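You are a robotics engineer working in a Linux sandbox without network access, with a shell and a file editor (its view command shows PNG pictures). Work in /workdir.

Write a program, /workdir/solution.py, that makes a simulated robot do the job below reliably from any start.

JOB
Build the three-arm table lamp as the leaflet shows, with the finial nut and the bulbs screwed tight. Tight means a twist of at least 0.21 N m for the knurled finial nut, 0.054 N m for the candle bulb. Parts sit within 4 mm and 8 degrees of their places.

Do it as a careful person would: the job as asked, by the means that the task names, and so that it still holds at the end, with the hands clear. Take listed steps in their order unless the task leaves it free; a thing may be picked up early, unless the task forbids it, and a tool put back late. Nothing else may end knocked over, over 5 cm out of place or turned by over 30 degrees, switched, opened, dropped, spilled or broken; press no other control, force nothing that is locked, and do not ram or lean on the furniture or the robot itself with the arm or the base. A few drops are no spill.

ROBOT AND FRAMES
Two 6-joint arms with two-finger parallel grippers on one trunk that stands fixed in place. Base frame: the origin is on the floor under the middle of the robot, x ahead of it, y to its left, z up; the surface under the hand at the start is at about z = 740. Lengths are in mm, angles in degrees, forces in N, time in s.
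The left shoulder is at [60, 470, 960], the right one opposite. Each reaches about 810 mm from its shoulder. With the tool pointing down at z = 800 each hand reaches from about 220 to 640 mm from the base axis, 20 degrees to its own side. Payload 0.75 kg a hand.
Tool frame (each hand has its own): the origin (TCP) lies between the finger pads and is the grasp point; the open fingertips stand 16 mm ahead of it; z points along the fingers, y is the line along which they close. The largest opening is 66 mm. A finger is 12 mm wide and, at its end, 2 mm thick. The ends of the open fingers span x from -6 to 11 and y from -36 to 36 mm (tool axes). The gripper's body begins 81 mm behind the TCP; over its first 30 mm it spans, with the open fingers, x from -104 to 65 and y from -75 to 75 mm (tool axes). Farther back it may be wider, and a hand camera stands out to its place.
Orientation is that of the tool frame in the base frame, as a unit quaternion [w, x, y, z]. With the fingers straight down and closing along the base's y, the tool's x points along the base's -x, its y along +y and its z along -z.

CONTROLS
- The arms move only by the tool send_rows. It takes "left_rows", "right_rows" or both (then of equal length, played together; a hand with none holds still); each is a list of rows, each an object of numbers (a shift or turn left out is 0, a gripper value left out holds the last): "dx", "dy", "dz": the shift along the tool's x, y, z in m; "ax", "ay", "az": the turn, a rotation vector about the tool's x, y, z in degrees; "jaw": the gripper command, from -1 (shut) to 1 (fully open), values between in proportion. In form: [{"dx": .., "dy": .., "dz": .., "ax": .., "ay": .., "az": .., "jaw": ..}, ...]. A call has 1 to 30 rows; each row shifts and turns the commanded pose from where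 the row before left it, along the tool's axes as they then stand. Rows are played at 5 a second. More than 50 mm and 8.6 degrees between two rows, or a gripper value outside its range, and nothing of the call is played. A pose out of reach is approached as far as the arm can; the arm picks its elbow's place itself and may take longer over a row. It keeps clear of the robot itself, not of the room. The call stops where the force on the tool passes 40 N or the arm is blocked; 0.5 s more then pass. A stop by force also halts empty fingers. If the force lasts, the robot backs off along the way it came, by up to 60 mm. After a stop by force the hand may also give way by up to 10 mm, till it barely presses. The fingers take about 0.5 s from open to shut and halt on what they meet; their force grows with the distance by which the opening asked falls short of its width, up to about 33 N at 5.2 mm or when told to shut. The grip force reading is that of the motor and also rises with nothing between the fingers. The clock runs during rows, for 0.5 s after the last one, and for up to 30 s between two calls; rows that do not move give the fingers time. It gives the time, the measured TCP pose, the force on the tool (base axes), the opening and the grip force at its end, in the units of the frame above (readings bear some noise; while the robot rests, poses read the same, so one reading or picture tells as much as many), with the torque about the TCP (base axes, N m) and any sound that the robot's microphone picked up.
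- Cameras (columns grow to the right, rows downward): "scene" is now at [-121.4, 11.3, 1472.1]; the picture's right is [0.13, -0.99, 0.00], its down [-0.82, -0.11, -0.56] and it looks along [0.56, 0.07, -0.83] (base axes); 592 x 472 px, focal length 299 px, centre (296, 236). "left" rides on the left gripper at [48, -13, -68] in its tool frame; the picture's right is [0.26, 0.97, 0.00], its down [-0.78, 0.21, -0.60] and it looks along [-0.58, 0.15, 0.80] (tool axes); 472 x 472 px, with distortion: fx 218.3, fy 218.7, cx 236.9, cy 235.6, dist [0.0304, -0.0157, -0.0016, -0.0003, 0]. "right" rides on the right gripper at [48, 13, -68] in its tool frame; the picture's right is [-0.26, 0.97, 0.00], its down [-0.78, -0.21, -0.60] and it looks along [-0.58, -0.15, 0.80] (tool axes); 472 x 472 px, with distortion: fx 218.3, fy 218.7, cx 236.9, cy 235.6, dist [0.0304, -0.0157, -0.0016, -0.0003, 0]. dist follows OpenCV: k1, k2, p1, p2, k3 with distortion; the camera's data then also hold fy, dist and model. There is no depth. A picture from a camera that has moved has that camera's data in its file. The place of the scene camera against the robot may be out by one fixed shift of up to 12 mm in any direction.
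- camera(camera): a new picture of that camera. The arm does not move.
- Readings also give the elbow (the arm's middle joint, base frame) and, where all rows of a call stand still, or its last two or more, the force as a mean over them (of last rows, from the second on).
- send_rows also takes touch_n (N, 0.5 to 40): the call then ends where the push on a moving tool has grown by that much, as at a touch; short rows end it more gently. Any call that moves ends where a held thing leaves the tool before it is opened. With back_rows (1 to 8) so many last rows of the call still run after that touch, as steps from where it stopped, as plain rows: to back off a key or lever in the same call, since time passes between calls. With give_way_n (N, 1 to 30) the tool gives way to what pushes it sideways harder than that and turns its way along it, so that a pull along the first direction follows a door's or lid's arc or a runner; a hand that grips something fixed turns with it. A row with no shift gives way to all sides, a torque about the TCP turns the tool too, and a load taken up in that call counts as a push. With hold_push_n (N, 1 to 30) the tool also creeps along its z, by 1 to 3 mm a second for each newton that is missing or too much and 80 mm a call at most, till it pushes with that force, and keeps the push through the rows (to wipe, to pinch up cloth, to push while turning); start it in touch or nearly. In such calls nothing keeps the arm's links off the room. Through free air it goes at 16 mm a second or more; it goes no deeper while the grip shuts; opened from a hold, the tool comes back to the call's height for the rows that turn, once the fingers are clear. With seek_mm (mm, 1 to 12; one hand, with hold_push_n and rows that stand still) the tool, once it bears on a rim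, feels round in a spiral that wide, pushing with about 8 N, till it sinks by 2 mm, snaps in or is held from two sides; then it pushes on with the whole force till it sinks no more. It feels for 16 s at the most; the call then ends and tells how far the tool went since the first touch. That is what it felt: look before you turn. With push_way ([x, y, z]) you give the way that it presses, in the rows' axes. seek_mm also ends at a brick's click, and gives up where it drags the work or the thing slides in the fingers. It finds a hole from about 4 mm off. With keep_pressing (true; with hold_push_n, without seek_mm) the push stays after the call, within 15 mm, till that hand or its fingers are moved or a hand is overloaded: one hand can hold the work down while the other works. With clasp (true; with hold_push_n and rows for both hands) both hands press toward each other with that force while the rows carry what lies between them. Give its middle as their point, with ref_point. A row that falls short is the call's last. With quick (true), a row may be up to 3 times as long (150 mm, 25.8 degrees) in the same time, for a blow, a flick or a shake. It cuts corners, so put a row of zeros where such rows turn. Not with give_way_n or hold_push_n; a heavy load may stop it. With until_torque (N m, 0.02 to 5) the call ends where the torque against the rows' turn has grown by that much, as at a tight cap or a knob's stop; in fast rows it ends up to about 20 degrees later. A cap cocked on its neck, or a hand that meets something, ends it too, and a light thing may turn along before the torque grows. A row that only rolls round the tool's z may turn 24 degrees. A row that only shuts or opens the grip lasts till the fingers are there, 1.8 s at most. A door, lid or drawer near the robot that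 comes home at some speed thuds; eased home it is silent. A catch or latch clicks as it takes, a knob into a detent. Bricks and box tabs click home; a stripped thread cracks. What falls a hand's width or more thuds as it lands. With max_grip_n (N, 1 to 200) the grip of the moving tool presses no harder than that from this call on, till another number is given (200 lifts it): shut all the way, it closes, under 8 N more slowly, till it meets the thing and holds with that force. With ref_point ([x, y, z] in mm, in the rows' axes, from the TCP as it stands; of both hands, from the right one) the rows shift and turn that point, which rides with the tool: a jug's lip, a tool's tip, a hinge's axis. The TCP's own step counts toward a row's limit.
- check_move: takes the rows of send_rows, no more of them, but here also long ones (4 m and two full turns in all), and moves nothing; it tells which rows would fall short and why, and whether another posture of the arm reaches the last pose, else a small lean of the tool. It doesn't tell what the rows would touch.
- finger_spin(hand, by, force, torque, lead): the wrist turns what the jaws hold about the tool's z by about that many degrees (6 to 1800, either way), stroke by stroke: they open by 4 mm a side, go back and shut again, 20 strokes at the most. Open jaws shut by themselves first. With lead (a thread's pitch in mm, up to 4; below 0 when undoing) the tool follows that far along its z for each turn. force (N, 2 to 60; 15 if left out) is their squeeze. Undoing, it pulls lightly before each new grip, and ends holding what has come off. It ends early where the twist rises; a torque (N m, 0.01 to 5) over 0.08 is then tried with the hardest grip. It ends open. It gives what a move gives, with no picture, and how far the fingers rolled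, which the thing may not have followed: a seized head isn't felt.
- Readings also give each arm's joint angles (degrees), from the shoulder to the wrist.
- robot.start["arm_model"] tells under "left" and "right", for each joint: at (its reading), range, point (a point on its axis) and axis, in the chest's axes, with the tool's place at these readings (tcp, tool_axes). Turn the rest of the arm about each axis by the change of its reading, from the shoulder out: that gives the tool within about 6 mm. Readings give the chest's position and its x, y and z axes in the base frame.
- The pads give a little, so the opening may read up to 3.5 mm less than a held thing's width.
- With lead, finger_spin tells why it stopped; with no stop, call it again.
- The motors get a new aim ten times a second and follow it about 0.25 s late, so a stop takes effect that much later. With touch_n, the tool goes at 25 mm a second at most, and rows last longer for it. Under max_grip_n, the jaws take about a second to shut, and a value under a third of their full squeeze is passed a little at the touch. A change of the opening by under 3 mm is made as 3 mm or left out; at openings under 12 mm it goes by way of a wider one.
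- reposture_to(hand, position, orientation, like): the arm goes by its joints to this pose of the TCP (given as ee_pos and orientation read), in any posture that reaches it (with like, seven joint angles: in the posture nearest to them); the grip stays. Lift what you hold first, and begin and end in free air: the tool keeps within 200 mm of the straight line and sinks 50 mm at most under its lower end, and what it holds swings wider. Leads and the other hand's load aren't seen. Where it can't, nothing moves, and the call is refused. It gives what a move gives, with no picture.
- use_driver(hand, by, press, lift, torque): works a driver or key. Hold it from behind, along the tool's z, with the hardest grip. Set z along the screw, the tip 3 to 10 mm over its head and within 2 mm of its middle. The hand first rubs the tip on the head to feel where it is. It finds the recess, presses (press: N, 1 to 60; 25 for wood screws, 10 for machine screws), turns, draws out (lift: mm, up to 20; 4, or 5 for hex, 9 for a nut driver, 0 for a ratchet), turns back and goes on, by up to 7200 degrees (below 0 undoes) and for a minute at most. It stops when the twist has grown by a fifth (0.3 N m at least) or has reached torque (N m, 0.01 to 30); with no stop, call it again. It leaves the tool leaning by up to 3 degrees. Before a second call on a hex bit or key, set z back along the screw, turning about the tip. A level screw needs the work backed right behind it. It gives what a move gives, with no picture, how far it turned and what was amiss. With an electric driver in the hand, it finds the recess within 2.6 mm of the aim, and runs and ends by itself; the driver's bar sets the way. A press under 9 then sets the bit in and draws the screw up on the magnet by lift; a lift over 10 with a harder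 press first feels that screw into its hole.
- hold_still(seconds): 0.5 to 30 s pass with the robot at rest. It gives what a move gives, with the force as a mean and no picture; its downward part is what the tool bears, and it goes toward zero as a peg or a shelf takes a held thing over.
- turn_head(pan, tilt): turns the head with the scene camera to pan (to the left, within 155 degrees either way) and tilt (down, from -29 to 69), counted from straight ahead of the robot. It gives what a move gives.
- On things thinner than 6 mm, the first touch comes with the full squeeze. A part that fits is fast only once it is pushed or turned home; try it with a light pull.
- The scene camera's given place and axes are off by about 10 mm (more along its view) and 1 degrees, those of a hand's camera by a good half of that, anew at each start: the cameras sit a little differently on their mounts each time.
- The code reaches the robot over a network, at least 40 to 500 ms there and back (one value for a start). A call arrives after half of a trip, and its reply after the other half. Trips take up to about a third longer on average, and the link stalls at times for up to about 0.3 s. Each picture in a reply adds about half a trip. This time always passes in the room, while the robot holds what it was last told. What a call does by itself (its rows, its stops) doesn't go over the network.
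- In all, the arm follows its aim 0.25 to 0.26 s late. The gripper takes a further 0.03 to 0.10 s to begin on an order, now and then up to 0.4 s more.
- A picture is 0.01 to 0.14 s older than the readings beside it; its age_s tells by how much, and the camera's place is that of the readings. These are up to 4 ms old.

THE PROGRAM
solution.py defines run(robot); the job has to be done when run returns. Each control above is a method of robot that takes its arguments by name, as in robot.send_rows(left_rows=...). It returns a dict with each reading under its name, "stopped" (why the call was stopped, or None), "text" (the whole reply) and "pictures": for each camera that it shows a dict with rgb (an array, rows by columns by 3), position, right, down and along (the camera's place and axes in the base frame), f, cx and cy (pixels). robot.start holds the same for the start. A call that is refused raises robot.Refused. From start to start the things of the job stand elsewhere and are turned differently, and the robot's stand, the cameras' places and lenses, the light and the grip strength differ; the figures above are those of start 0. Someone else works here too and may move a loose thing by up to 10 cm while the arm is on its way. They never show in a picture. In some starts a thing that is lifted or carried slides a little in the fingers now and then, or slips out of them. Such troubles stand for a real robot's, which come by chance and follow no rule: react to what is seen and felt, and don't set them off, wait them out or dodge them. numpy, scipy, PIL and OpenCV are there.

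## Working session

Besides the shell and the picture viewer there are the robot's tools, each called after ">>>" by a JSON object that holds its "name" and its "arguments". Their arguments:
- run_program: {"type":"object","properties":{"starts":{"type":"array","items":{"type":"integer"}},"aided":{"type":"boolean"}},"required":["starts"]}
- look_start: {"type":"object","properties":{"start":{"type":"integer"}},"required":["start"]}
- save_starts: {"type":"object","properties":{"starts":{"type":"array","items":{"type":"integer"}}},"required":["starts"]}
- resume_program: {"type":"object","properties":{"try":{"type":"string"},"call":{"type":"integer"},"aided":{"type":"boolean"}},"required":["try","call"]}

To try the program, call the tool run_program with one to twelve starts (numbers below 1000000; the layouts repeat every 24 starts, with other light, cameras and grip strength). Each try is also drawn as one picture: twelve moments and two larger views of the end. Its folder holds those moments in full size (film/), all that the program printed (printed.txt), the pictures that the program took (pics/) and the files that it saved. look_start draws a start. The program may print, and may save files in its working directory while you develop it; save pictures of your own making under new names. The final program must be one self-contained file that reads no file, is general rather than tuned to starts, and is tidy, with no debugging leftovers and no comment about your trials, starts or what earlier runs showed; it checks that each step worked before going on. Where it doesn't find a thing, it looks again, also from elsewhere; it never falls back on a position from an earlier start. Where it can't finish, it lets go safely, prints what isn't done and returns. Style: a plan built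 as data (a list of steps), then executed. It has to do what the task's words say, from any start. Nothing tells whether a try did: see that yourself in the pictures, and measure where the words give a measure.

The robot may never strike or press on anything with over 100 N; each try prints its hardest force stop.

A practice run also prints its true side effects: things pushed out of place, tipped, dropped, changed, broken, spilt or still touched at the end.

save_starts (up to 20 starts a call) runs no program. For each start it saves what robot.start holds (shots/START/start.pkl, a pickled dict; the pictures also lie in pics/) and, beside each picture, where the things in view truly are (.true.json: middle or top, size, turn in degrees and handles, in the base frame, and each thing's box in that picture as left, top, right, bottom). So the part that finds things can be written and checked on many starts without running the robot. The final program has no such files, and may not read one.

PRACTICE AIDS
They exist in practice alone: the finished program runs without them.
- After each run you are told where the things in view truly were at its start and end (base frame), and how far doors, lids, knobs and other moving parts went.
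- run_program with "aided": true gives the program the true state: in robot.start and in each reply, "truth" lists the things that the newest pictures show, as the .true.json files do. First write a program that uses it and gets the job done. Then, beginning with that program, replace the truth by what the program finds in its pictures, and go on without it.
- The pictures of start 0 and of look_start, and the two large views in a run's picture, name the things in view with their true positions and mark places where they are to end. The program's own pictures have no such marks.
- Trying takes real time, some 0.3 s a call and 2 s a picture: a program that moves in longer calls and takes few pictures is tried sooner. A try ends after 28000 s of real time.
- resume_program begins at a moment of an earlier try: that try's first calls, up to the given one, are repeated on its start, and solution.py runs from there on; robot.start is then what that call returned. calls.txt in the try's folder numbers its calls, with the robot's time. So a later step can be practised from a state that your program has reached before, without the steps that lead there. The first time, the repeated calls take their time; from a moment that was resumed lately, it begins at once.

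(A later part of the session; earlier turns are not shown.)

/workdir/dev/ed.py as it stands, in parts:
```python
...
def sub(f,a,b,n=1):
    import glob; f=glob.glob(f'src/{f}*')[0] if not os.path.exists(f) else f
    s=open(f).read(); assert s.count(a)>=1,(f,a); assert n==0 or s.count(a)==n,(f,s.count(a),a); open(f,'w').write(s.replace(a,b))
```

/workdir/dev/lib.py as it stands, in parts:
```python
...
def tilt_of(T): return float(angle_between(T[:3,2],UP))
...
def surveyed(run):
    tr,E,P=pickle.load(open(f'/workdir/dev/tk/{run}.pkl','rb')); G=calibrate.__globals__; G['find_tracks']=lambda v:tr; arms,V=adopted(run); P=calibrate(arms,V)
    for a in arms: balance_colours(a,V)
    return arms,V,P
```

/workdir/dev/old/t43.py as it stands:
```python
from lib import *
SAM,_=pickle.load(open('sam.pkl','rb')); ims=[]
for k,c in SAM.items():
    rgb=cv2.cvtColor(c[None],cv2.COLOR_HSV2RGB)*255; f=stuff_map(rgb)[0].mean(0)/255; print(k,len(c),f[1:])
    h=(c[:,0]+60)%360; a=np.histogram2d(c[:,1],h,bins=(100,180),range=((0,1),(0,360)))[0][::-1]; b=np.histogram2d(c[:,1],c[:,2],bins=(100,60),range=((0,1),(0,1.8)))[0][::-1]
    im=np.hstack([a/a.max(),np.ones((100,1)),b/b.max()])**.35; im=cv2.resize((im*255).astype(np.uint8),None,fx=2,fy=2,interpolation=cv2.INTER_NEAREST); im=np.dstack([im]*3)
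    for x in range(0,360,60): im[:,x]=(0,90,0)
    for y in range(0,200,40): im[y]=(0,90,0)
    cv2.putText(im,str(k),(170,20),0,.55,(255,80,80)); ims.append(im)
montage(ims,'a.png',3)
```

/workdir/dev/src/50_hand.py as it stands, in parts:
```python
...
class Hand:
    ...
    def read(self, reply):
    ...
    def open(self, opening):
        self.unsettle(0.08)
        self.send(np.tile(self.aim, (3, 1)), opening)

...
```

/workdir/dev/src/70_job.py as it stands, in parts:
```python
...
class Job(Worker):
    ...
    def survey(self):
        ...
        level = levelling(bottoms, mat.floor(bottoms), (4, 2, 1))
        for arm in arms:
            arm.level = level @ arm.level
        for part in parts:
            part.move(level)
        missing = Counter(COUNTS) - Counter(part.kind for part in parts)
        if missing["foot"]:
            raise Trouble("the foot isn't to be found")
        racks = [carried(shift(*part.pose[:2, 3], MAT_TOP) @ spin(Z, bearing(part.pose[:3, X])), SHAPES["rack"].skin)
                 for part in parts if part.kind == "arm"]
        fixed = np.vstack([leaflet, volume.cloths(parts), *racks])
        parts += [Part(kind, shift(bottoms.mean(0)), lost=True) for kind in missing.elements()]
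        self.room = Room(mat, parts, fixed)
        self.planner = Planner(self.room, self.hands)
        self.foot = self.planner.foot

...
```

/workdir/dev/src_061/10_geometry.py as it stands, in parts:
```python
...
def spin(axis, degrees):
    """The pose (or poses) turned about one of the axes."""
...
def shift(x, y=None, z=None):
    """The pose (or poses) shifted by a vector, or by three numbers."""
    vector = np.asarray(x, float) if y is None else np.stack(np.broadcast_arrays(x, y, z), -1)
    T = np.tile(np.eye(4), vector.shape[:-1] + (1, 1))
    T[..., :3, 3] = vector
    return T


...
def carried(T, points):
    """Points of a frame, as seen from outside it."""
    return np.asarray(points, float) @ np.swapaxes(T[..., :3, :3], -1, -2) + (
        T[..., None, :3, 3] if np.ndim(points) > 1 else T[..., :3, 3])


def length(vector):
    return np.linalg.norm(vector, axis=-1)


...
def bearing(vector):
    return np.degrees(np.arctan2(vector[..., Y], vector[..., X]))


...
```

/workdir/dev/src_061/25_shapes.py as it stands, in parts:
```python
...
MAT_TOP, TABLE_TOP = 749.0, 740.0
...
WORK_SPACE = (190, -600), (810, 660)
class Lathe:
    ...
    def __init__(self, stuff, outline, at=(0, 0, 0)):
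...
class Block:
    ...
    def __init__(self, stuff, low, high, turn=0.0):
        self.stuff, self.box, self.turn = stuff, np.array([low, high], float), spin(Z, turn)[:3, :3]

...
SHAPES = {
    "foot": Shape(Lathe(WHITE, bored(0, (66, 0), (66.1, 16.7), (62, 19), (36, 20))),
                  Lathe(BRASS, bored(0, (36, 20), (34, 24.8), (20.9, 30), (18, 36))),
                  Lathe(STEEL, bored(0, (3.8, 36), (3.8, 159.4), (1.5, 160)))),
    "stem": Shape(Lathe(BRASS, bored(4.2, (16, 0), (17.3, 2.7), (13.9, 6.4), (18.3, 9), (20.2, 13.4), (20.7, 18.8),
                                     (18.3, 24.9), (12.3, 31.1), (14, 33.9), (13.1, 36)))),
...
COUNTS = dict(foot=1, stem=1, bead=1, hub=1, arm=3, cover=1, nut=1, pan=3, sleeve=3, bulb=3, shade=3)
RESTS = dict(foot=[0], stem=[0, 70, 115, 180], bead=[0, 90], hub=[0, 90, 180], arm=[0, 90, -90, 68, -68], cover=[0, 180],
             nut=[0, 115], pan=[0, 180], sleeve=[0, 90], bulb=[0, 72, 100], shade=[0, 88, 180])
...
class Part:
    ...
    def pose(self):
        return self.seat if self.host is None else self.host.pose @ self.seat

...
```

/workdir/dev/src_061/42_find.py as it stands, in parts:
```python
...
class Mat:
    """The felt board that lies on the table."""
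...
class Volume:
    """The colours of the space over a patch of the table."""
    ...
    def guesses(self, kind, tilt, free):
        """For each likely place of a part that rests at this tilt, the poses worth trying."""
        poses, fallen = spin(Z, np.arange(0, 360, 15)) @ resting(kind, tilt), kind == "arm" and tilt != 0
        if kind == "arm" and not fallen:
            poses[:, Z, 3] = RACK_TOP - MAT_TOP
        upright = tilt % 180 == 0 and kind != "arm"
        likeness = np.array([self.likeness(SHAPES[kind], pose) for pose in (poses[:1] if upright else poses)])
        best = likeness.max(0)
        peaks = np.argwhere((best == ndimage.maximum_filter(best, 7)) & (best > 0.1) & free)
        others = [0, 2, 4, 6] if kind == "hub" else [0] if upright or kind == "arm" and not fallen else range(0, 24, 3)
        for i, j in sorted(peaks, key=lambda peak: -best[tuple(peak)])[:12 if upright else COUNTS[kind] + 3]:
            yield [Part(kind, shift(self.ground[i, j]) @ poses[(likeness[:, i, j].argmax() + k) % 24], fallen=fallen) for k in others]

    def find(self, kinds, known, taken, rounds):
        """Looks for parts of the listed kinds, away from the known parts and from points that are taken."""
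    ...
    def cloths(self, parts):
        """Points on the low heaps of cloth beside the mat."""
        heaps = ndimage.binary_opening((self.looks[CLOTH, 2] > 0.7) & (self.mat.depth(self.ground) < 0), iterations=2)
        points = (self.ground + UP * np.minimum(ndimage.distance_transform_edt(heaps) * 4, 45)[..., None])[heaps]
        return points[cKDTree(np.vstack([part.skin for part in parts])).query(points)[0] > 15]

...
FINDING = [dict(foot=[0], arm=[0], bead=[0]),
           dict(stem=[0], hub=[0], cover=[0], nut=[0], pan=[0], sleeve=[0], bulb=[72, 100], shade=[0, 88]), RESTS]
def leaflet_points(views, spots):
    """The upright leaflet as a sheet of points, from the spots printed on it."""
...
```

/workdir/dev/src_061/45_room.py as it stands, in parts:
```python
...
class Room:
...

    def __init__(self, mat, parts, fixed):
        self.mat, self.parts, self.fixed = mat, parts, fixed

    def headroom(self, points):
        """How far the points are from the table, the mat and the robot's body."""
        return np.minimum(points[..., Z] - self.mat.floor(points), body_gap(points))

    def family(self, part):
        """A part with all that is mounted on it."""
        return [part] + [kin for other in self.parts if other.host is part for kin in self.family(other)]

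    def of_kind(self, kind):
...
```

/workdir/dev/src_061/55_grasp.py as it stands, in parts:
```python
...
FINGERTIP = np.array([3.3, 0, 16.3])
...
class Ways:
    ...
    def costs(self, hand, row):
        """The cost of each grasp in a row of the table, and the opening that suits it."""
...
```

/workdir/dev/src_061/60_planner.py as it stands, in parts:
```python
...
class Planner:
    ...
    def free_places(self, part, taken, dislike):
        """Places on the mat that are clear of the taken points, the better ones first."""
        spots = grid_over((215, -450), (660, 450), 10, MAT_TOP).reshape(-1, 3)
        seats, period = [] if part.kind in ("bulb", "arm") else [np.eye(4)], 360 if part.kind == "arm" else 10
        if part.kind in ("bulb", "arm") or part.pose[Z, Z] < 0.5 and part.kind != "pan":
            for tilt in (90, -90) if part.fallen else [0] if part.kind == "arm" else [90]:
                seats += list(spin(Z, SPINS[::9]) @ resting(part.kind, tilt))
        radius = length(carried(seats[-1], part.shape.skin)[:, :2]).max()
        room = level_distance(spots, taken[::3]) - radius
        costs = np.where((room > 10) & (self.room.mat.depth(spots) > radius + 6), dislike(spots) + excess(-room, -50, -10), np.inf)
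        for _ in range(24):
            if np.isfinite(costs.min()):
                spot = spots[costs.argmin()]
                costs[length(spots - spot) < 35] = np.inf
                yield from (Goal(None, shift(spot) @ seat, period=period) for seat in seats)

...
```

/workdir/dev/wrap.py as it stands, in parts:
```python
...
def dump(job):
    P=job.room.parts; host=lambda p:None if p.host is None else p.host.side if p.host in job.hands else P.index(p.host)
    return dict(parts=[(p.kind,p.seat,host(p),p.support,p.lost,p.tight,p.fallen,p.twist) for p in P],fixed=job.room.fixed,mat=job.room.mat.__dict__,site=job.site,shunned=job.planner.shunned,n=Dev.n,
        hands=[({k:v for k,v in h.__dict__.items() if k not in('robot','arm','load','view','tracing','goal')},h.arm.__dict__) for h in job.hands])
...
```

```bash
cd /workdir/dev; cat lib.py; cat t33.py; cat ed.py; cat dry.py | head -120; sed -n 285,308p src/70_job.py
```

```text
"""dev loader: executes the source modules into this namespace"""
import glob, os, json, pickle, sys, time
for _f in sorted(glob.glob('/workdir/dev/src/*.py')):
    exec(compile(open(_f).read(), _f, 'exec'), globals())
np.set_printoptions(suppress=True, linewidth=200, precision=2)
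from PIL import Image
def cam_of(P):
    T=shift(P['position']); u,_,v=np.linalg.svd(np.array([P['right'],P['down'],P['along']]).T); T[:3,:3]=u@v; return T
def load_views(run,upto=999):
    arms=[Arm('left'),Arm('right')]; V=[]; L=pickle.load(open(f'/workdir/runs/{run}/log.pkl','rb'))
    for i,e in enumerate(L[:upto]):
        if e['name']=='camera' and e['kw']['camera']!='scene':
            h=e['kw']['camera']; a=arms[h=='right']; P=e['r']['pictures'][h]
            v=View(a,P,a.backward(cam_of(P)@inverse(a.given_mount)),e['last'][h+'_gripper_width']); v.index=i; V.append(v)
    return arms,V
def montage(ims,out,cols=4,scale=1.0):
    ims=[cv2.resize(np.ascontiguousarray(i),None,fx=scale,fy=scale,interpolation=cv2.INTER_AREA if scale<1 else cv2.INTER_CUBIC) for i in ims]
    h=max(i.shape[0] for i in ims); w=max(i.shape[1] for i in ims); W=np.zeros((h*-(-len(ims)//cols),w*cols,3),np.uint8)
    for j,i in enumerate(ims): W[j//cols*h:j//cols*h+i.shape[0],j%cols*w:j%cols*w+i.shape[1]]=i if i.ndim==3 else i[...,None]
    Image.fromarray(W).save(out if out[0]=='/' else '/workdir/dev/'+out)
S7=[0,3,5,6,9,10,13,14,19,20,21,23]
def calibrated(n):
    run=f'007_start{n}'; arms,V=load_views(run,38); E,P=pickle.load(open(f'/workdir/dev/cal_{run}.pkl','rb'))
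    for a,e in zip(arms,E): a.errors=e
    for v in V: v.place()
    for a in arms: balance_colours(a,V)
    return arms,V,P
def truth_of(n): return json.load(open(glob.glob(f'/workdir/shots/{n%24}/pics/*scene*.true.json')[0]))['things']
NAMES={'lamp foot':'foot','brass stem':'stem','china bead':'bead','lamp hub':'hub','hub cover':'cover','lamp arm':'arm','drip pan':'pan','candle sleeve':'sleeve','tulip shade':'shade'}
def ortho(v,T,ur,vr,s=3,gamma=1):
    u,w=np.meshgrid(np.arange(ur[0],ur[1],1/s),np.arange(vr[1],vr[0],-1/s))
    px=v.pixels(carried(T,np.stack([u,w,0*u],-1).reshape(-1,3))).reshape(u.shape+(2,)).astype(np.float32)
    return cv2.remap(np.clip((v.rgb/255.)**gamma*255,0,255).astype(np.uint8),px,None,cv2.INTER_CUBIC)
def draw(v,parts,im,s=1,o=(0,0),col=(255,0,0),others=()):
    L=sight(v,[(p.shape,p.pose) for p in parts],others)
    for p,n in zip(v.pixels(L.points),L.normals):
        q=(p-o+.5)*s-.5; t=n[::-1]*[1,-1]*1.2
        cv2.line(im,tuple(((q-t)*16).astype(int).tolist()),tuple(((q+t)*16).astype(int).tolist()),col,1,cv2.LINE_AA,4)
    return im
def crop(v,parts,size=300,pad=1.25,others=(),gamma=.75,text=''):
    px=v.pixels(np.vstack([p.skin for p in parts])); px=px[(px>-500).all(1)]; px=np.clip(px,-20,492) if len(px) else np.zeros((1,2)); c=(px.min(0)+px.max(0))/2; r=max((px.max(0)-px.min(0)).max()/2*pad,12); s=size/(2*r); o=c-r
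    im=cv2.warpAffine(np.clip((v.rgb/255)**gamma*255,0,255).astype(np.uint8),np.array([[s,0,(.5-o[0])*s-.5],[0,s,(.5-o[1])*s-.5]]),(size,size),flags=cv2.INTER_CUBIC)
    im=draw(v,parts,im,s,o,others=others); cv2.putText(im,text,(2,12),0,.42,(0,0,0),3); cv2.putText(im,text,(2,12),0,.42,(255,255,255),1); return im
def tilt_of(T): return float(angle_between(T[:3,2],UP))
def room_of(n):
    m,leaf,cl,arms=pickle.load(open(f'/workdir/dev/room_{n}.pkl','rb')); mat=Mat.__new__(Mat); mat.__dict__.update(m)
    parts=[Part(k,p) for k,p in pickle.load(open(f'/workdir/dev/found_{n}.pkl','rb'))]
    racks=[carried(shift(*p.pose[:2,3],MAT_TOP)@spin(Z,bearing(p.pose[:3,0])),SHAPES['rack'].skin) for p in parts if p.kind=='arm']
    return Room(mat,parts,np.vstack([leaf,cl,*racks])),arms
COL=dict(foot=(200,200,200),stem=(255,160,0),bead=(0,0,255),hub=(255,255,0),arm=(200,170,0),cover=(255,100,0),nut=(255,0,0),pan=(160,120,0),sleeve=(255,255,255),bulb=(0,255,255),shade=(255,120,200))
def topview(room,s=.45,text='',extra=()):
    im=np.zeros((int(680*s),int(1250*s),3),np.uint8); px=lambda p:(np.clip(((830-p[...,0])*s).astype(int),0,im.shape[0]-1),np.clip(((650-p[...,1])*s).astype(int),0,im.shape[1]-1))
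    g=grid_over(*WORK_SPACE,1.5).reshape(-1,3); im[px(g[room.mat.depth(g)>0])]=(20,60,30); im[px(room.fixed)]=(110,110,110)
    for sh in ([60,470],[60,-470]):
        for r in (500,560):
            a=np.linspace(0,6.3,500); im[px(np.c_[sh[0]+r*np.cos(a),sh[1]+r*np.sin(a)])]=(90,90,200)
    for p in sorted(room.parts,key=lambda p:p.middle[2]): im[px(p.skin)]=COL[p.kind]
    for e in extra: im[px(e)]=(0,255,0)
    cv2.putText(im,text,(2,14),0,.5,(255,255,255),1); return im
def run_arms(run,k=None):
    f=sorted(glob.glob(f'/workdir/runs/{run}/state_*.pkl'))[0] if k is None else f'/workdir/runs/{run}/state_{k}.pkl'
    S=pickle.load(open(f,'rb')); arms={}
    for d,a in S['hands']:
        arms[a['side']]=Arm(a['side']); arms[a['side']].__dict__.update(a)
    return arms
_views={}
def view_of(run,arms,rec):
    n,side,joints,opening,focal,centre,dist=rec
    if (run,n) not in _views:
        f=glob.glob(f'/workdir/runs/{run}/views/{n}.pkl') or glob.glob(f'/workdir/runs/{run}/pics/{n:03d}_{side}.*[gG]'); assert f,(run,n)
        v=View(arms[side],dict(rgb=cv2.imdecode(pickle.load(open(f[0],'rb'))[0],1) if f[0].endswith('pkl') else np.array(Image.open(f[0]).convert('RGB')),f=focal[0],fy=focal[1],cx=centre[0]+.5,cy=centre[1]+.5,dist=dist),joints,opening); v.number=n; _views[run,n]=v
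    return _views[run,n]
def records(run,k):
    arms=run_arms(run); R=pickle.load(open(f'/workdir/runs/{run}/fits_{k}.pkl','rb'))
    for r in R:
        try: r['V']=[view_of(run,arms,v) for v in r['views']]
        except AssertionError: r['V']=None
        m=r['axes']@from_step(r['step'])@inverse(r['axes']); r['n']=r['views'][-1][0]
        r['before']=[Part(k,p) for k,p in r['parts']]; r['after']=[Part(k,m@p) for k,p in r['parts']]; r['O']=[Part(k,p) for k,p in r['others']]
    return R
def job_of(run,k):
    S=pickle.load(open(f'/workdir/runs/{run}/state_{k}.pkl','rb')); src=open('/workdir/dev/wrap.py').read(); G=dict(globals(),Dev=type('Dev',(),{}))
    exec(src[src.index('def restore'):src.index('real_carry_out,')],G)
    class R: start={f'{s}_{k}':v for s in('left','right') for k,v in dict(orientation=[0,0,1,0],ee_pos=[300,0,1000],gripper_width=66,torque=[0,0,0],wrist_force=[0,0,0]).items()}
    job=Job(R); G['restore'](job,S); return job
def pic_views(run,first=0,count=24,arms=None):
    arms=arms or [Arm('left'),Arm('right')]; V=[]
    fs=sorted([f for f in glob.glob(f'/workdir/runs/{run}/pics/*.json') if 'scene' not in f and 'true' not in f and int(os.path.basename(f).split('_')[0])>first],key=lambda f:int(os.path.basename(f).split('_')[0]))
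    for f in fs[:count]:
        P=json.load(open(f)); P['rgb']=np.array(Image.open(glob.glob(f[:-5]+'.*[gG]')[0]).convert('RGB')); a=arms['right' in os.path.basename(f)]
        v=View(a,P,a.backward(cam_of(P)@inverse(a.given_mount)),66.); v.number=int(os.path.basename(f).split('_')[0]); V.append(v)
    return arms,V
def adopted(run):
    arms,V=pic_views(run); f=f'/workdir/runs/{run}/moves.pkl'; D={'061_start75right':[-3.6,-1,4.6]}
    for a in arms:
        own=[v for v in V if v.arm is a]; h=Hand.__new__(Hand); h.arm=a
        if os.path.exists(f): M=pickle.load(open(f,'rb')); R=[min([x['m1'] for x in M[:24] if x['side']==a.side],key=lambda q:length(q-v.joints)) for v in own]
        else: R=a.backward(a.forward([v.joints for v in own])@shift(-a.reading_bias-D.get(run+a.side,0)))
        h.adopt_mount(own,R)
    return arms,V
def surveyed(run):
    tr,E,P=pickle.load(open(f'/workdir/dev/tk/{run}.pkl','rb')); G=calibrate.__globals__; G['find_tracks']=lambda v:tr; arms,V=adopted(run); P=calibrate(arms,V)
    for a in arms: balance_colours(a,V)
    return arms,V,P
from lib import *
ims=[]
for run in sys.argv[1:]:
    arms,V=pic_views(run); P=calibrate(arms,V)
    for a in arms: balance_colours(a,V)
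    mat,leaf=Mat(V),leaflet_points(V,P); vol=Volume(V,mat,*WORK_SPACE)
    parts=vol.find(list(Counter(COUNTS).elements()),[],leaf,FINDING)
    print(run,'balance',arms[0].balance,arms[1].balance,'mat',inverse(mat.frame)[:2,3],mat.half, 'leaf',leaf.min(0),leaf.max(0))
    print('  '+'; '.join(f'{p.kind} {p.middle.round()} {p.support:.2f} af{mat.afloat(p):.1f}' for p in parts)); print('  missing',Counter(COUNTS)-Counter(p.kind for p in parts))
    pickle.dump(([a.__dict__ for a in arms],P,[(p.kind,p.pose) for p in parts]),open(f'sv_{run}.pkl','wb'))
    for v in (V[10],V[11],V[15]):
        im=v.rgb.copy()
        if parts: draw(v,parts,im)
        for s in (1,-1):
            c=v.pixels(carried(v.tool,FINGER_CORNERS[:8]*[1,s,1]+[0,s*33,0]))
            for p in c: cv2.circle(im,tuple(p.round().astype(int).tolist()),1,(0,255,255),-1)
        ims.append(im)
montage(ims,'a.png',cols=3)
import os; os.chdir('/workdir/dev')
def sub(f,a,b,n=1):
    import glob; f=glob.glob(f'src/{f}*')[0] if not os.path.exists(f) else f
    s=open(f).read(); assert s.count(a)>=1,(f,a); assert n==0 or s.count(a)==n,(f,s.count(a),a); open(f,'w').write(s.replace(a,b))
import lib,sys,time
from lib import *
PIC=dict(rgb=np.zeros((472,472,3),np.uint8),f=218.3,fy=218.7,cx=236.9,cy=235.6,dist=[0.0304,-0.0157,-0.0016,-0.0003,0])
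verbose='-v' in sys.argv; LOG=[]
class FakeHand(Hand):
    def __init__(s,robot,side):
        s.side,s.arm=side,Arm(side); s.trim=np.zeros(6); s.lag=np.zeros(13); s.doubt=np.eye(13); s.goal=None; s.puzzled=False; s.force=np.zeros(3); s.motors=SURVEY[-1].copy(); s.aim=s.motors.copy(); s.way=np.zeros(6); s.sag=np.zeros(6); s.opening=66; s.load=s.tracing=s.view=s.way_out=None; s.twist=0; s.clock=0; s.pics=0
    def learn(s): pass
    def send(s,aims,opening=None,**k):
        s.motors=aims[-1].copy(); s.aim=s.motors.copy(); s.clock+=len(aims)*.2+.8
        if opening is not None: s.opening=opening if opening>0 else GRIPS[min(JOB.room.besides([JOB.foot]),key=lambda p:length(carried(p.pose,[0,0,GRIPS[p.kind].height])-carried(s.pose,FINGERTIP-UP*GRIPS[p.kind].depth))).kind].width
        s.twist=-.04-sum(.3 for p in JOB.room.family(JOB.foot) if p.kind in THREADS and not p.tight and p.seat[2,3]<THREADS[p.kind].home+.3)
    def look(s):
        s.pics+=1; s.clock+=.4; s.view=View(s.arm,PIC,s.joints,s.opening); return s.view
lib.Hand=FakeHand
lib.fit=lambda *a,**k:Fit(np.zeros(6),np.eye(4),.6,.6,300)
lib.best_fit=lib.fit
Worker.note_load=lambda *a:None
Worker.examine=lambda s,h:h.look()
ps=Planner.stroke
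def pstroke(s,p):
    r=ps(s,p); LOG.append(f'stroke:{r[0].side[0]}{angle_between(r[1][:3,2],-UP):.0f}/{r[2]}'); return r
Planner.stroke=pstroke
nl=Planner.next_leg
def next_leg(s,part,goal):
    t=time.time(); tr,leg=nl(s,part,goal); held=part.host in s.hands
    if not held:
        lean=angle_between((part.pose@tr.grasp)[:3,2],-UP); LOG.append(f"{part.kind}{'' if leg.host else '>' if leg is goal else '~'}:{tr.hand.side[0]}{lean:.0f}/{tr.cost:.0f}"+(f'[{time.time()-t:.0f}s]' if time.time()-t>3 else ''))
    if verbose: print(part.kind,'held' if held else 'loose',part.middle,'->',leg.pose[:3,3],tr.hand.side,round(tr.cost,1),tr.openings,round(time.time()-t,1))
    return tr,leg
Planner.next_leg=next_leg
Worker.catch_thread=lambda s,h,g:(h.twirl(h.load.pose[:3,3],g.turn,-1),True)[1]
Worker.peck=lambda s,h,g,a:(h.glide(g.tool(h.load,max(g.entry-5,0))),True)[1]
sv=Worker.shove
def shove(s,m,w,t,sp): LOG.append(f"shove-{m.kind}{t:.0f}"); sv(s,m,w,t,sp)
Worker.shove=shove
def layout(n):
    if os.path.exists(f'room_{n}.pkl'): return room_of(n)
    j=job_of(sorted(glob.glob(f'/workdir/runs/*_start{n}/state_1.pkl'))[-1].split('/')[-2],1); return j.room,[h.arm.__dict__ for h in j.hands]
ims=[]
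for n in map(int,[a for a in sys.argv[2:] if a!='-v']):
    room,arms=layout(n); JOB=job=Job(None); t=time.process_time(); LOG.clear()
    for h,a in zip(job.hands,arms): h.arm.__dict__.update(a)
    job.room=room; job.planner=Planner(room,job.hands); job.foot=job.planner.foot; f0=job.foot.pose[:2,3]; im=None
    for step in PLAN[1:]:
        try: job.regroup(); getattr(job,step[0])(*step[1:])
        except Trouble as e:
            LOG.append(f'FAIL {step} {e}')
            import traceback; tb=e.__traceback__; fr={}
            while tb: fr[tb.tb_frame.f_code.co_name]=tb.tb_frame.f_locals; tb=tb.tb_next
            if verbose: exec(open('why2.py' if 'plan_route' in fr else 'why.py').read())
            break
        if step==('face_arms',): im=topview(room,text=str(n))
    ims.append(im if im is not None else topview(room,text=f'{n} fail'))
    print(n,f0.round(),'->',job.site[:2] if job.site is not None else None,'cpu',round(time.process_time()-t),'sim',round(sum(h.clock for h in job.hands)),'pics',sum(h.pics for h in job.hands),' '.join(LOG),flush=True)
montage(ims,sys.argv[1],3)
            views.append(self.examine(hand))
            if holds_badly(hand):
                raise Trouble(f"the {part.kind} sits badly in the fingers")
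            self.locate_lamp(views[:1] + views[1:][-1:], carried(goal.pose, UP * goal.entry), goal.host)

        self.travel(hand, hand.arm.joints_for(self.planner.viewpoint(hand, goal, goal.tool(part, goal.entry + 32))))
        measure()
        hand.glide(goal.tool(part, goal.entry + 28))
        hunch = Hunch(part.middle - hand.camera[:3, 3], goal.play)
        for count in range(PECKS):
            hand.way_out, aim = goal.tool(part, goal.entry + 24), hunch.likeliest()
            for above in (13, 5):
                hand.glide(goal.tool(part, goal.entry + above, aim))
                if count % 3 == 0 or above == 13:
                    measure()
            entered = self.peck(hand, goal, aim)
            landing = goal.offset(part) * [1, 1, 0]
            slack = goal.slack * (1 + min(count, 3) / 5)    # the more often it stops short, the likelier the seat is misjudged
            if self.catch_thread(hand, goal) if goal.turn else entered and self.push_home(hand, goal, landing, slack):
                break
            hunch.rule_out(landing)
        else:
            raise Trouble(f"the {part.kind} won't go on")
        part.put(goal.pose, goal.host)
```

```bash
cd /workdir/dev; cat t42.py; grep -n "RESTS\|def resting" -A0 src/*.py; sed -n '/^RESTS/,/^class Part/p' src/25_shapes.py; sed -n '/^class Part/,$p' src/25_shapes.py; cat src/55_grasp.py
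```

```text
from lib import *
ims=[]
for run,kind,near in (('061_start77','nut',(470,-372,750)),('061_start69','cover',(415,-248,750))):
    arms,V,P=surveyed(run); mat=Mat(V); n=max(int(os.path.basename(f).split('_')[0]) for f in glob.glob(f'/workdir/runs/{run}/pics/*.json'))
    _,W=pic_views(run,n-75,99,arms); near=np.array(near,float); print(run,len(W))
    g=Part(kind,shift(near+[0,0,5])); ims+=[crop(v,[g],260,3.5,text=str(v.number)) for v in nearest_views(W,near,5)]
    pickle.dump(([a.__dict__ for a in arms],mat.__dict__,n),open(f'rp_{run}.pkl','wb'))
    vol=Volume(W,mat,near-150,near+150)
    for tilt in range(0,181,30):
        t=time.time(); out=[]
        for poses in vol.guesses(kind,tilt,True):
            p=max(poses,key=lambda g:vol.settle(g,[],4,(9,5,2.5))); out.append((vol.settle(p,[],7,(4,2,1.2)),p))
        s,p=max(out,key=lambda o:o[0]); print(tilt,round(s,2),p.middle.round(),round(tilt_of(p.pose)),round(mat.afloat(p),1),[round(o[0],2) for o in out],f'{time.time()-t:.1f}s')
montage(ims,'a.png',cols=5)
src/25_shapes.py:219:RESTS = dict(foot=[0], stem=[0, 70, 115, 180], bead=[0, 90], hub=[0, 90, 180], arm=[0, 90, -90, 68, -68], cover=[0, 180],
--
src/25_shapes.py:224:def resting(kind, tilt):
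--
src/42_find.py:123:           dict(stem=[0], hub=[0], cover=[0], nut=[0], pan=[0], sleeve=[0], bulb=[72, 100], shade=[0, 88]), RESTS]
--
src/70_job.py:109:        for found in volume.find([part.kind], self.room.besides([part]), self.room.fixed, [RESTS]):
RESTS = dict(foot=[0], stem=[0, 70, 115, 180], bead=[0, 90], hub=[0, 90, 180], arm=[0, 90, -90, 68, -68], cover=[0, 180],
             nut=[0, 115], pan=[0, 180], sleeve=[0, 90], bulb=[0, 72, 100], shade=[0, 88, 180])
RACK_TOP = 796.0


def resting(kind, tilt):
    """The pose of a part that rests at this tilt, with its middle over the origin.  An arm falls sideways."""
    shape = SHAPES[kind]
    pose = (spin(Y, -4.5) @ spin(X, tilt) if kind == "arm" and tilt else spin(Y, tilt)) @ shift(-shape.middle)
    return shift(0, 0, -carried(pose, shape.skin)[:, Z].min()) @ pose


@dataclass(eq=False)
class Part:
class Part:
    kind: str
    seat: np.ndarray        # its pose on its host
    host: object = None     # the part it is mounted on, the hand that holds it, or None if it lies loose
    support: float = 0.0    # how well the pictures bore it out when it was found
    lost: bool = False
    fallen: bool = False    # an arm that has to be taken from its side
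    twist: float = 0.0      # the most it has been tightened with, in N m
    tight: bool = False

    @property
    def shape(self):
        return SHAPES[self.kind]

    @property
    def pose(self):
        return self.seat if self.host is None else self.host.pose @ self.seat

    @property
    def middle(self):
        return carried(self.pose, self.shape.middle)

    @property
    def skin(self):
        return carried(self.pose, self.shape.skin)

    @property
    def seat_skin(self):
        return carried(self.seat, self.shape.skin[::7])

    def pose_in(self, view):
        """Where it was when a picture was taken; it rides with the camera of the hand that holds it."""
        return view.tool @ self.seat if getattr(self.host, "arm", None) is view.arm else self.pose

    def put(self, pose, host):
        self.seat, self.host = pose if host is None else inverse(host.pose) @ pose, host

    def move(self, motion):
        self.put(motion @ self.pose, self.host)

    def overlaps(self, other):
        """Whether the two could not both be there."""
        if length(self.middle - other.middle) > self.shape.reach + other.shape.reach:
            return False
        return any(np.mean(b.shape.wraps(carried(inverse(b.pose), a.skin[::5]))) > 0.15
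                   for a, b in ((self, other), (other, self)))


# ------------------------------------------------------------------ choosing grasps

@dataclass(frozen=True)
class Grip:
    """The fingers take a part at this height on its axis, with their tips so far beyond."""
    height: float
    depth: float
    width: float
    force: float = 200.0
    give: float = 4.0       # how far the arm may press on where the part is held up, without turning it in the fingers
    base: tuple = (0, 0, 0)     # where that axis begins


GRIPS = dict(stem=Grip(18, 10, 40, give=3), bead=Grip(15, 9, 39.5, give=2.3), hub=Grip(16, 8, 54.8),
             arm=Grip(0, 0, 11), cover=Grip(5, 3.3, 47), nut=Grip(4.9, 3.3, 28), pan=Grip(7, 3.8, 58.4),
             sleeve=Grip(20, 6, 29, 22), bulb=Grip(35, 5.5, 33.5, 16), shade=Grip(46, 8, 54.6, 22),
             socket=Grip(21, 6, 20, base=(SOCKET, 0, 10)))
FINGERTIP = np.array([3.3, 0, 16.3])
GAZE = np.array([-0.6, 0, 0.8])     # the way a hand's camera looks
SPINS = np.arange(0, 360, 10)


def grip_on(part):
    return GRIPS["socket" if part.fallen else part.kind]


@functools.cache
def grasps_with(grip):
    """The tool's poses in a part's frame: a row for each lean of the hand, a column for each turn about the part."""
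    leans = np.arange(-135, 136, 7.5)
    if grip is GRIPS["arm"]:
        leans, flips = np.repeat(np.arange(-15, 41, 5), 2), np.tile([0, 180], 12)
        grasps = shift(1.5, 0, 0.3 + 0.085 * np.abs(leans)) @ spin(Y, leans) @ spin(Z, flips) @ spin(X, 180) @ shift(-FINGERTIP)
        return grasps[hand_gap(carried(inverse(grasps), SHAPES["arm"].skin), FULL_OPENING).min(1) > 3, None]
    lowest = 1.6 + grip.depth * np.cos(np.radians(leans)) + 5 * np.abs(np.sin(np.radians(leans)))
    leans, heights = leans[lowest < grip.height + 3], np.maximum(grip.height, lowest)[lowest < grip.height + 3]
    grasps = shift(0, 0, heights) @ spin(Y, leans) @ spin(X, 180) @ shift(UP * grip.depth - FINGERTIP)
    return shift(grip.base) @ spin(Z, SPINS) @ grasps[:, None]


def grasps_of(part):
    return grasps_with(grip_on(part))


@dataclass
class Goal:
    """Where a part is to go."""
    host: Part
    seat: np.ndarray
    entry: float = 0.0      # how far above its seat it meets the host
    slack: float = 6.0      # from how far above its seat it drops home by itself
    play: float = 1.1       # how far from the middle it still goes on
    press: float = 3.5      # how far below its seat the hand is aimed
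    period: float = 10.0    # it may be turned about its axis by any multiple of this
    turn: float = 0.0       # how far it is screwed on before it is let go

    @property
    def pose(self):
        return self.seat if self.host is None else self.host.pose @ self.seat

    def tool(self, part, height, aim=(0, 0, 0)):
        """The tool's pose at which it holds the part so high above here."""
        return shift(aim) @ raised(self.pose, height) @ inverse(part.seat)

    def offset(self, part):
        """From here to the part."""
        return (part.pose - self.pose)[:3, 3]


def raised(T, height):
    return shift(0, 0, height) @ T


def backed(T, distance):
    return T @ shift(0, 0, -np.asarray(distance, float))


def withdrawn(T, hand):
    """Off an upright part that a hand has gripped from above, leaning toward its shoulder to stay within reach."""
    tips, lean = carried(T, FINGERTIP), 15 * unit(np.cross(UP, hand.arm.shoulder - T[..., :3, 3]))
    return from_step(np.concatenate([tips, lean], -1)) @ shift(-tips) @ backed(T, 55)


def taking(T, lift=45):
    """The poses by which a hand takes a part at T, and how much closer than usual it may come to things in each."""
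    return [(backed(T, 65), 0), (backed(T, 30), 0), (raised(T, 5), 0), (T, 5), (raised(T, lift / 2), 0), (raised(T, lift), 0)]


def giving(T, goal):
    """The same for putting it down."""
    poses = [(raised(T, height), 0) for height in (goal.entry + 32, goal.entry + 6, goal.entry / 2 + 5, 5)] + [(T, 5)]
    if goal.turn:
        turns = np.linspace(0, goal.turn, int(abs(goal.turn) / 25) + 2)[1:]
        poses += [(turned_about(goal.pose[:3, 3], turn) @ T, 5) for turn in turns]
    return poses + [(backed(poses[-1][0], distance), 0) for distance in (20, 50)]


def strain(joints):
    """How awkward postures are: a stretched elbow, a straight wrist, a joint near its end."""
    margin = np.minimum(joints - JOINT_RANGE[0], JOINT_RANGE[1] - joints)
    cost = np.maximum(0, [16, 15, 16, 16, 16, 16] - margin) @ [0.5, 0.5, 1.2, 0.5, 1.2, 0.4]
    return np.nan_to_num(cost + 6 * np.maximum(0, [9, 6, 7, 9, 8, 10] - margin).sum(-1), nan=np.inf)


class Ways:
    """What it costs each hand to go through a row of poses, for a table of grasps."""

    def __init__(self, hands, stops, width, obstacles, lean_cost, shunned, blind_cost=0):
        poses, self.slack = np.stack([pose for pose, _ in stops], -3), np.array([slack for _, slack in stops])
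        dislike = lean_cost * angle_between(poses[..., 0, :3, Z], -UP)
        dislike += blind_cost * ramp(angle_between(poses[..., 0, :3, :3] @ GAZE, -UP), 62, 92)
        for T in shunned:
            alike = (length(poses[..., :3, 3] - T[:3, 3]) < 20) & (np.sum(poses[..., :3, :3] * T[:3, :3], (-1, -2)) > 2.8)
            dislike += 12 * alike.any(-1)
        self.width, self.obstacles, self.known = width, obstacles, {}
        self.joints = {hand: hand.arm.joints_for(poses) for hand in hands}
        self.least = {}
        for hand, joints in self.joints.items():
            jumps = np.abs(np.diff(joints, axis=-2)).max((-1, -2)) > 50
            self.least[hand] = np.where(jumps, np.inf, strain(joints).max(-1) + dislike)

    def costs(self, hand, row):
        """The cost of each grasp in a row of the table, and the opening that suits it."""
        if (hand, row) not in self.known:
            least = self.least[hand][row]
            costs, openings, gaps = np.full(len(least), np.inf), np.zeros(len(least)), np.zeros(len(least))
            for room, extra in ((8, 0), (4, 7), (2, 25)):
                opening = min(self.width + 2 * room, FULL_OPENING)
                tried = np.flatnonzero((least + extra < costs) & (gaps > -room - 4) & (openings != opening))
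                if len(tried):
                    each = self.obstacles.gap(hand.arm, self.joints[hand][row, tried].reshape(-1, 6), opening, enough=10)
                    gaps[tried] = (each.reshape(len(tried), -1) + self.slack).min(1)
                    cost = least + extra + np.where(gaps > -2.5, 0.6 * np.maximum(0, 9 - gaps) ** 2, np.inf)
                    openings[cost < costs] = opening
                    costs = np.minimum(costs, cost)
            self.known[hand, row] = costs, openings
        return self.known[hand, row]


@dataclass
class Transfer:
    """How a hand takes a part and puts it down."""
    cost: float = np.inf
    hand: Hand = None
    grasp: np.ndarray = None
    spin: float = 0.0       # the part's turn about its axis at the goal
    openings: tuple = ()


def best_transfer(grasps, take, give, period, ceiling=np.inf):
    """The cheapest grasp that serves at both ends.  Without a way to take the part, it is in the hand already."""
    spins = SPINS[:grasps.shape[1]]
    mismatch = np.where((spins - spins[:, None]) % period == 0, 0, np.inf)
    rows = [(least.min() + (take.least[hand][row].min() if take else 0), hand, row)
            for hand in give.least for row, least in enumerate(give.least[hand])]
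    best = Transfer(ceiling)
    for least, hand, row in sorted(rows, key=lambda entry: entry[0]):
        if least >= best.cost:
            break
        first, first_opening = take.costs(hand, row) if take else (np.where(spins == 0, 0, np.inf), 0 * spins)
        if first.min() < best.cost:
            last, last_opening = give.costs(hand, row)
            total = first[:, None] + last + mismatch
            a, b = np.unravel_index(total.argmin(), total.shape)
            if total[a, b] < best.cost:
                best = Transfer(total[a, b], hand, grasps[row, a], spins[b] - spins[a], (first_opening[a], last_opening[b]))
    return best if best.hand else Transfer()
```

```bash
cd /workdir/dev; cat > e1.py <<'EOF'
exec(open('ed.py').read())
sub('42', "[:12 if upright else COUNTS[kind] + 3]:", "[:14 if tilt % 180 == 0 else COUNTS[kind] + 3]:")
sub('25', '''RACK_TOP = 796.0
''', '''LEANS = {kind: sorted({*tilts, *((-35, 35) if kind == "arm" else range(30, 180, 30))}) for kind, tilts in RESTS.items()}
RACK_TOP = 796.0
''')
sub('45', '''    def __init__(self, mat, parts, fixed):
        self.mat, self.parts, self.fixed = mat, parts, fixed
''', '''    def __init__(self, mat, parts, fixed):
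        self.mat, self.parts, self.fixed = mat, parts, fixed
        for part in parts:
            self.note_rack(part)

    def note_rack(self, part):
        """An arm that is found upright hangs in a rack, which stays there."""
        if part.kind == "arm" and not (part.lost or part.fallen):
            rack = shift(*part.pose[:2, 3], MAT_TOP) @ spin(Z, bearing(part.pose[:3, X]))
            self.fixed = np.vstack([self.fixed, carried(rack, SHAPES["rack"].skin)])
''')
sub('70', '''        racks = [carried(shift(*part.pose[:2, 3], MAT_TOP) @ spin(Z, bearing(part.pose[:3, X])), SHAPES["rack"].skin)
                 for part in parts if part.kind == "arm"]
        fixed = np.vstack([leaflet, volume.cloths(parts), *racks])
''', '''        fixed = np.vstack([leaflet, volume.cloths(parts)])
''')
sub('70', '''self.room.fixed, [RESTS]):
            if found.support > enough + 0.04 * (part.kind != "arm"):
                part.seat, part.host, part.fallen = found.seat, None, found.fallen
''', '''self.room.fixed, [LEANS]):
            if found.support > enough + 0.04 * (part.kind != "arm"):
                part.seat, part.host, part.fallen = found.seat, None, found.fallen
                self.room.note_rack(found)
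''')
sub('60', '''        for _ in range(24):
            if np.isfinite(costs.min()):''', '''        for T in self.shunned:
            costs += 6 * (length((spots - carried(T, FINGERTIP))) < 50)
        for _ in range(24):
            if np.isfinite(costs.min()):''')
EOF
python3 e1.py; sed -n '/"rack"/,+4p' src/25_shapes.py | head -30; ls tk | wc -l; ls tk | tr '\n' ' '; cat t41.py
```

```text
    "rack": Shape(Block(WOOD, (-11, -11, 0), (11, 11, 45)), Block(WOOD, (53, -9, 0), (69, 9, 14)),
                  Lathe(WOOD, bored(6.2, (16, 0), (16, 16)), (170.3, 10.2, 0))),
}

# How many of each there are, and the tilts at which they can come to rest.
58
053_start11.pkl 053_start12.pkl 053_start15.pkl 053_start16.pkl 053_start17.pkl 053_start18.pkl 053_start22.pkl 053_start27.pkl 053_start28.pkl 053_start8.pkl 056_start32.pkl 056_start33.pkl 056_start34.pkl 056_start35.pkl 056_start36.pkl 056_start37.pkl 056_start38.pkl 056_start39.pkl 056_start40.pkl 056_start41.pkl 056_start42.pkl 056_start43.pkl 057_start44.pkl 057_start45.pkl 057_start46.pkl 057_start47.pkl 057_start48.pkl 057_start49.pkl 057_start50.pkl 057_start51.pkl 057_start52.pkl 057_start53.pkl 057_start54.pkl 057_start55.pkl 060_start56.pkl 060_start57.pkl 060_start58.pkl 060_start59.pkl 060_start60.pkl 060_start61.pkl 060_start62.pkl 060_start63.pkl 060_start64.pkl 060_start65.pkl 060_start66.pkl 060_start67.pkl 061_start68.pkl 061_start69.pkl 061_start70.pkl 061_start71.pkl 061_start72.pkl 061_start73.pkl 061_start74.pkl 061_start75.pkl 061_start76.pkl 061_start77.pkl 061_start78.pkl 061_start79.pkl from lib import *
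run=sys.argv[1]; arms,V,P=surveyed(run); mat,leaf=Mat(V),leaflet_points(V,P); vol=Volume(V,mat,*WORK_SPACE); ims=[]
for poses in vol.guesses('arm',0,True):
    g=poses[0]; p0=g.pose.copy(); s1=vol.settle(g,[],4,(9,5,2.5)); s2=vol.settle(g,[],7,(4,2,1.2)); print(p0[:3,3],bearing(p0[:3,0]),'->',g.pose[:3,3],bearing(g.pose[:3,0]).round(),round(s1,2),round(s2,2))
    if abs(g.pose[0,3]-486)<30 and not ims: ims=[crop(v,[g],330,1.5) for v in nearest_views(V,g.middle,8)]
montage(ims,'a.png')
```

```bash
cd /workdir/dev; cat > t44.py <<'EOF'
from lib import *
for run in sys.argv[1:]:
    t=time.process_time()
    arms,V,P=surveyed(run); mat,leaf=Mat(V),leaflet_points(V,P); vol=Volume(V,mat,*WORK_SPACE)
    parts=vol.find(list(Counter(COUNTS).elements()),[],leaf,FINDING)
    weak=sorted(parts,key=lambda p:p.support)[:2]
    odd=[f'{p.kind}@{tilt_of(p.pose):.0f}' for p in parts if tilt_of(p.pose)>12 and p.kind not in('bulb','shade')]
    pickle.dump([(p.kind,p.pose,p.support) for p in parts],open(f'sv/{run}.pkl','wb'))
    print(run,'missing',dict(Counter(COUNTS)-Counter(p.kind for p in parts)),' '.join(f'{p.kind}{p.support:.2f}' for p in weak),odd,f'{time.process_time()-t:.0f}s',flush=True)
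EOF
mkdir -p sv; export OPENBLAS_NUM_THREADS=1; R=($(ls tk | sed 's/.pkl//' | sort -r)); A=(); B=(); for i in "${!R[@]}"; do if ((i%2)); then A+=(${R[i]}); else B+=(${R[i]}); fi; done; (python3 t44.py ${A[@]} > svA.txt 2>&1 &) ; (python3 t44.py ${B[@]} > svB.txt 2>&1 &) ; sleep 420; cat svA.txt svB.txt
```

```text
061_start78 missing {} arm0.48 arm0.49 [] 27s
061_start76 missing {} arm0.42 arm0.46 [] 31s
061_start74 missing {} shade0.35 shade0.41 [] 30s
061_start72 missing {} arm0.41 arm0.43 [] 29s
061_start70 missing {} arm0.36 arm0.39 [] 30s
061_start68 missing {} arm0.40 arm0.43 [] 31s
060_start66 missing {} arm0.40 arm0.44 [] 34s
060_start64 missing {} arm0.44 arm0.45 [] 32s
060_start62 missing {} shade0.35 shade0.38 [] 30s
060_start60 missing {} arm0.47 arm0.49 [] 30s
060_start58 missing {} shade0.31 arm0.41 [] 30s
060_start56 missing {} arm0.44 arm0.46 [] 31s
061_start79 missing {} arm0.33 arm0.37 [] 26s
061_start77 missing {} arm0.36 arm0.38 [] 29s
061_start75 missing {} arm0.39 arm0.41 [] 31s
061_start73 missing {} arm0.37 arm0.41 [] 32s
061_start71 missing {} arm0.43 arm0.44 [] 32s
061_start69 missing {} arm0.44 shade0.44 [] 29s
060_start67 missing {} arm0.38 arm0.41 [] 33s
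060_start65 missing {} arm0.43 arm0.47 [] 30s
060_start63 missing {} arm0.32 arm0.35 [] 29s
060_start61 missing {} arm0.44 arm0.45 [] 32s
060_start59 missing {} arm0.41 arm0.42 [] 31s
060_start57 missing {} arm0.43 bead0.43 [] 29s
```

```bash
cd /workdir/dev; cat t43.py; ls ../runs | tr '\n' ' ' | tail -c 900; echo; ls ../runs/057_start44 | head -60 | tr '\n' ' '
```

```text
from lib import *
run='061_start75'; arms,V,P=surveyed(run); _,W=pic_views(run,330,9999,arms); foot=Part('foot',shift(380,-40,750)); out=[]; last=None
for v in W:
    if not v.shows(v.pixels(foot.pose[:3,3]+[0,0,15])) or length(v.eye-foot.middle)>260: continue
    f=best_fit([foot],[v],foot.pose,[4,4,1,1,1,0],[],leaps_along((X,(-40,-20,0,20)),(Y,(-40,-20,0,20,40))),.33)
    if f.support>.3:
        foot.seat=shift(*(f.motion@foot.pose)[:2,3],750); p=foot.pose[:2,3]
        if last is None or length(p-last)>4: out.append(f'{v.number}{v.arm.side[0]}:{p.round()} {f.support:.2f}'); last=p
    if v.number>1000: break
print(' | '.join(out))
tart6 045_start5 046_start0 047_start3 048_start6 049_start0 050_start24 050_start25 050_start26 050_start27 050_start28 050_start31 051_start27 052_start27 053_start11 053_start12 053_start15 053_start16 053_start17 053_start18 053_start22 053_start27 053_start28 053_start8 054_start27 055_start22 056_start32 056_start33 056_start34 056_start35 056_start36 056_start37 056_start38 056_start39 056_start40 056_start41 056_start42 056_start43 057_start44 057_start45 057_start46 057_start47 057_start48 057_start49 057_start50 057_start51 057_start52 057_start53 057_start54 057_start55 058_start54 059_start54 060_start56 060_start57 060_start58 060_start59 060_start60 060_start61 060_start62 060_start63 060_start64 060_start65 060_start66 060_start67 061_start68 061_start69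 061_start70 061_start71 061_start72 061_start73 061_start74 061_start75 061_start76 061_start77 061_start78 061_start79 
calls.txt crops_1.jpg crops_10.jpg crops_11.jpg crops_12.jpg crops_13.jpg crops_14.jpg crops_15.jpg crops_16.jpg crops_17.jpg crops_18.jpg crops_19.jpg crops_2.jpg crops_20.jpg crops_21.jpg crops_22.jpg crops_23.jpg crops_24.jpg crops_25.jpg crops_3.jpg crops_4.jpg crops_5.jpg crops_6.jpg crops_7.jpg crops_8.jpg film film.png fits_0.pkl fits_1.pkl fits_10.pkl fits_11.pkl fits_12.pkl fits_13.pkl fits_14.pkl fits_15.pkl fits_16.pkl fits_17.pkl fits_18.pkl fits_19.pkl fits_2.pkl fits_20.pkl fits_21.pkl fits_22.pkl fits_23.pkl fits_24.pkl fits_25.pkl fits_3.pkl fits_4.pkl fits_5.pkl fits_6.pkl fits_7.pkl fits_8.pkl fits_9.pkl log.txt moves.pkl pics printed.txt solution.py state_1.pkl state_10.pkl 
```

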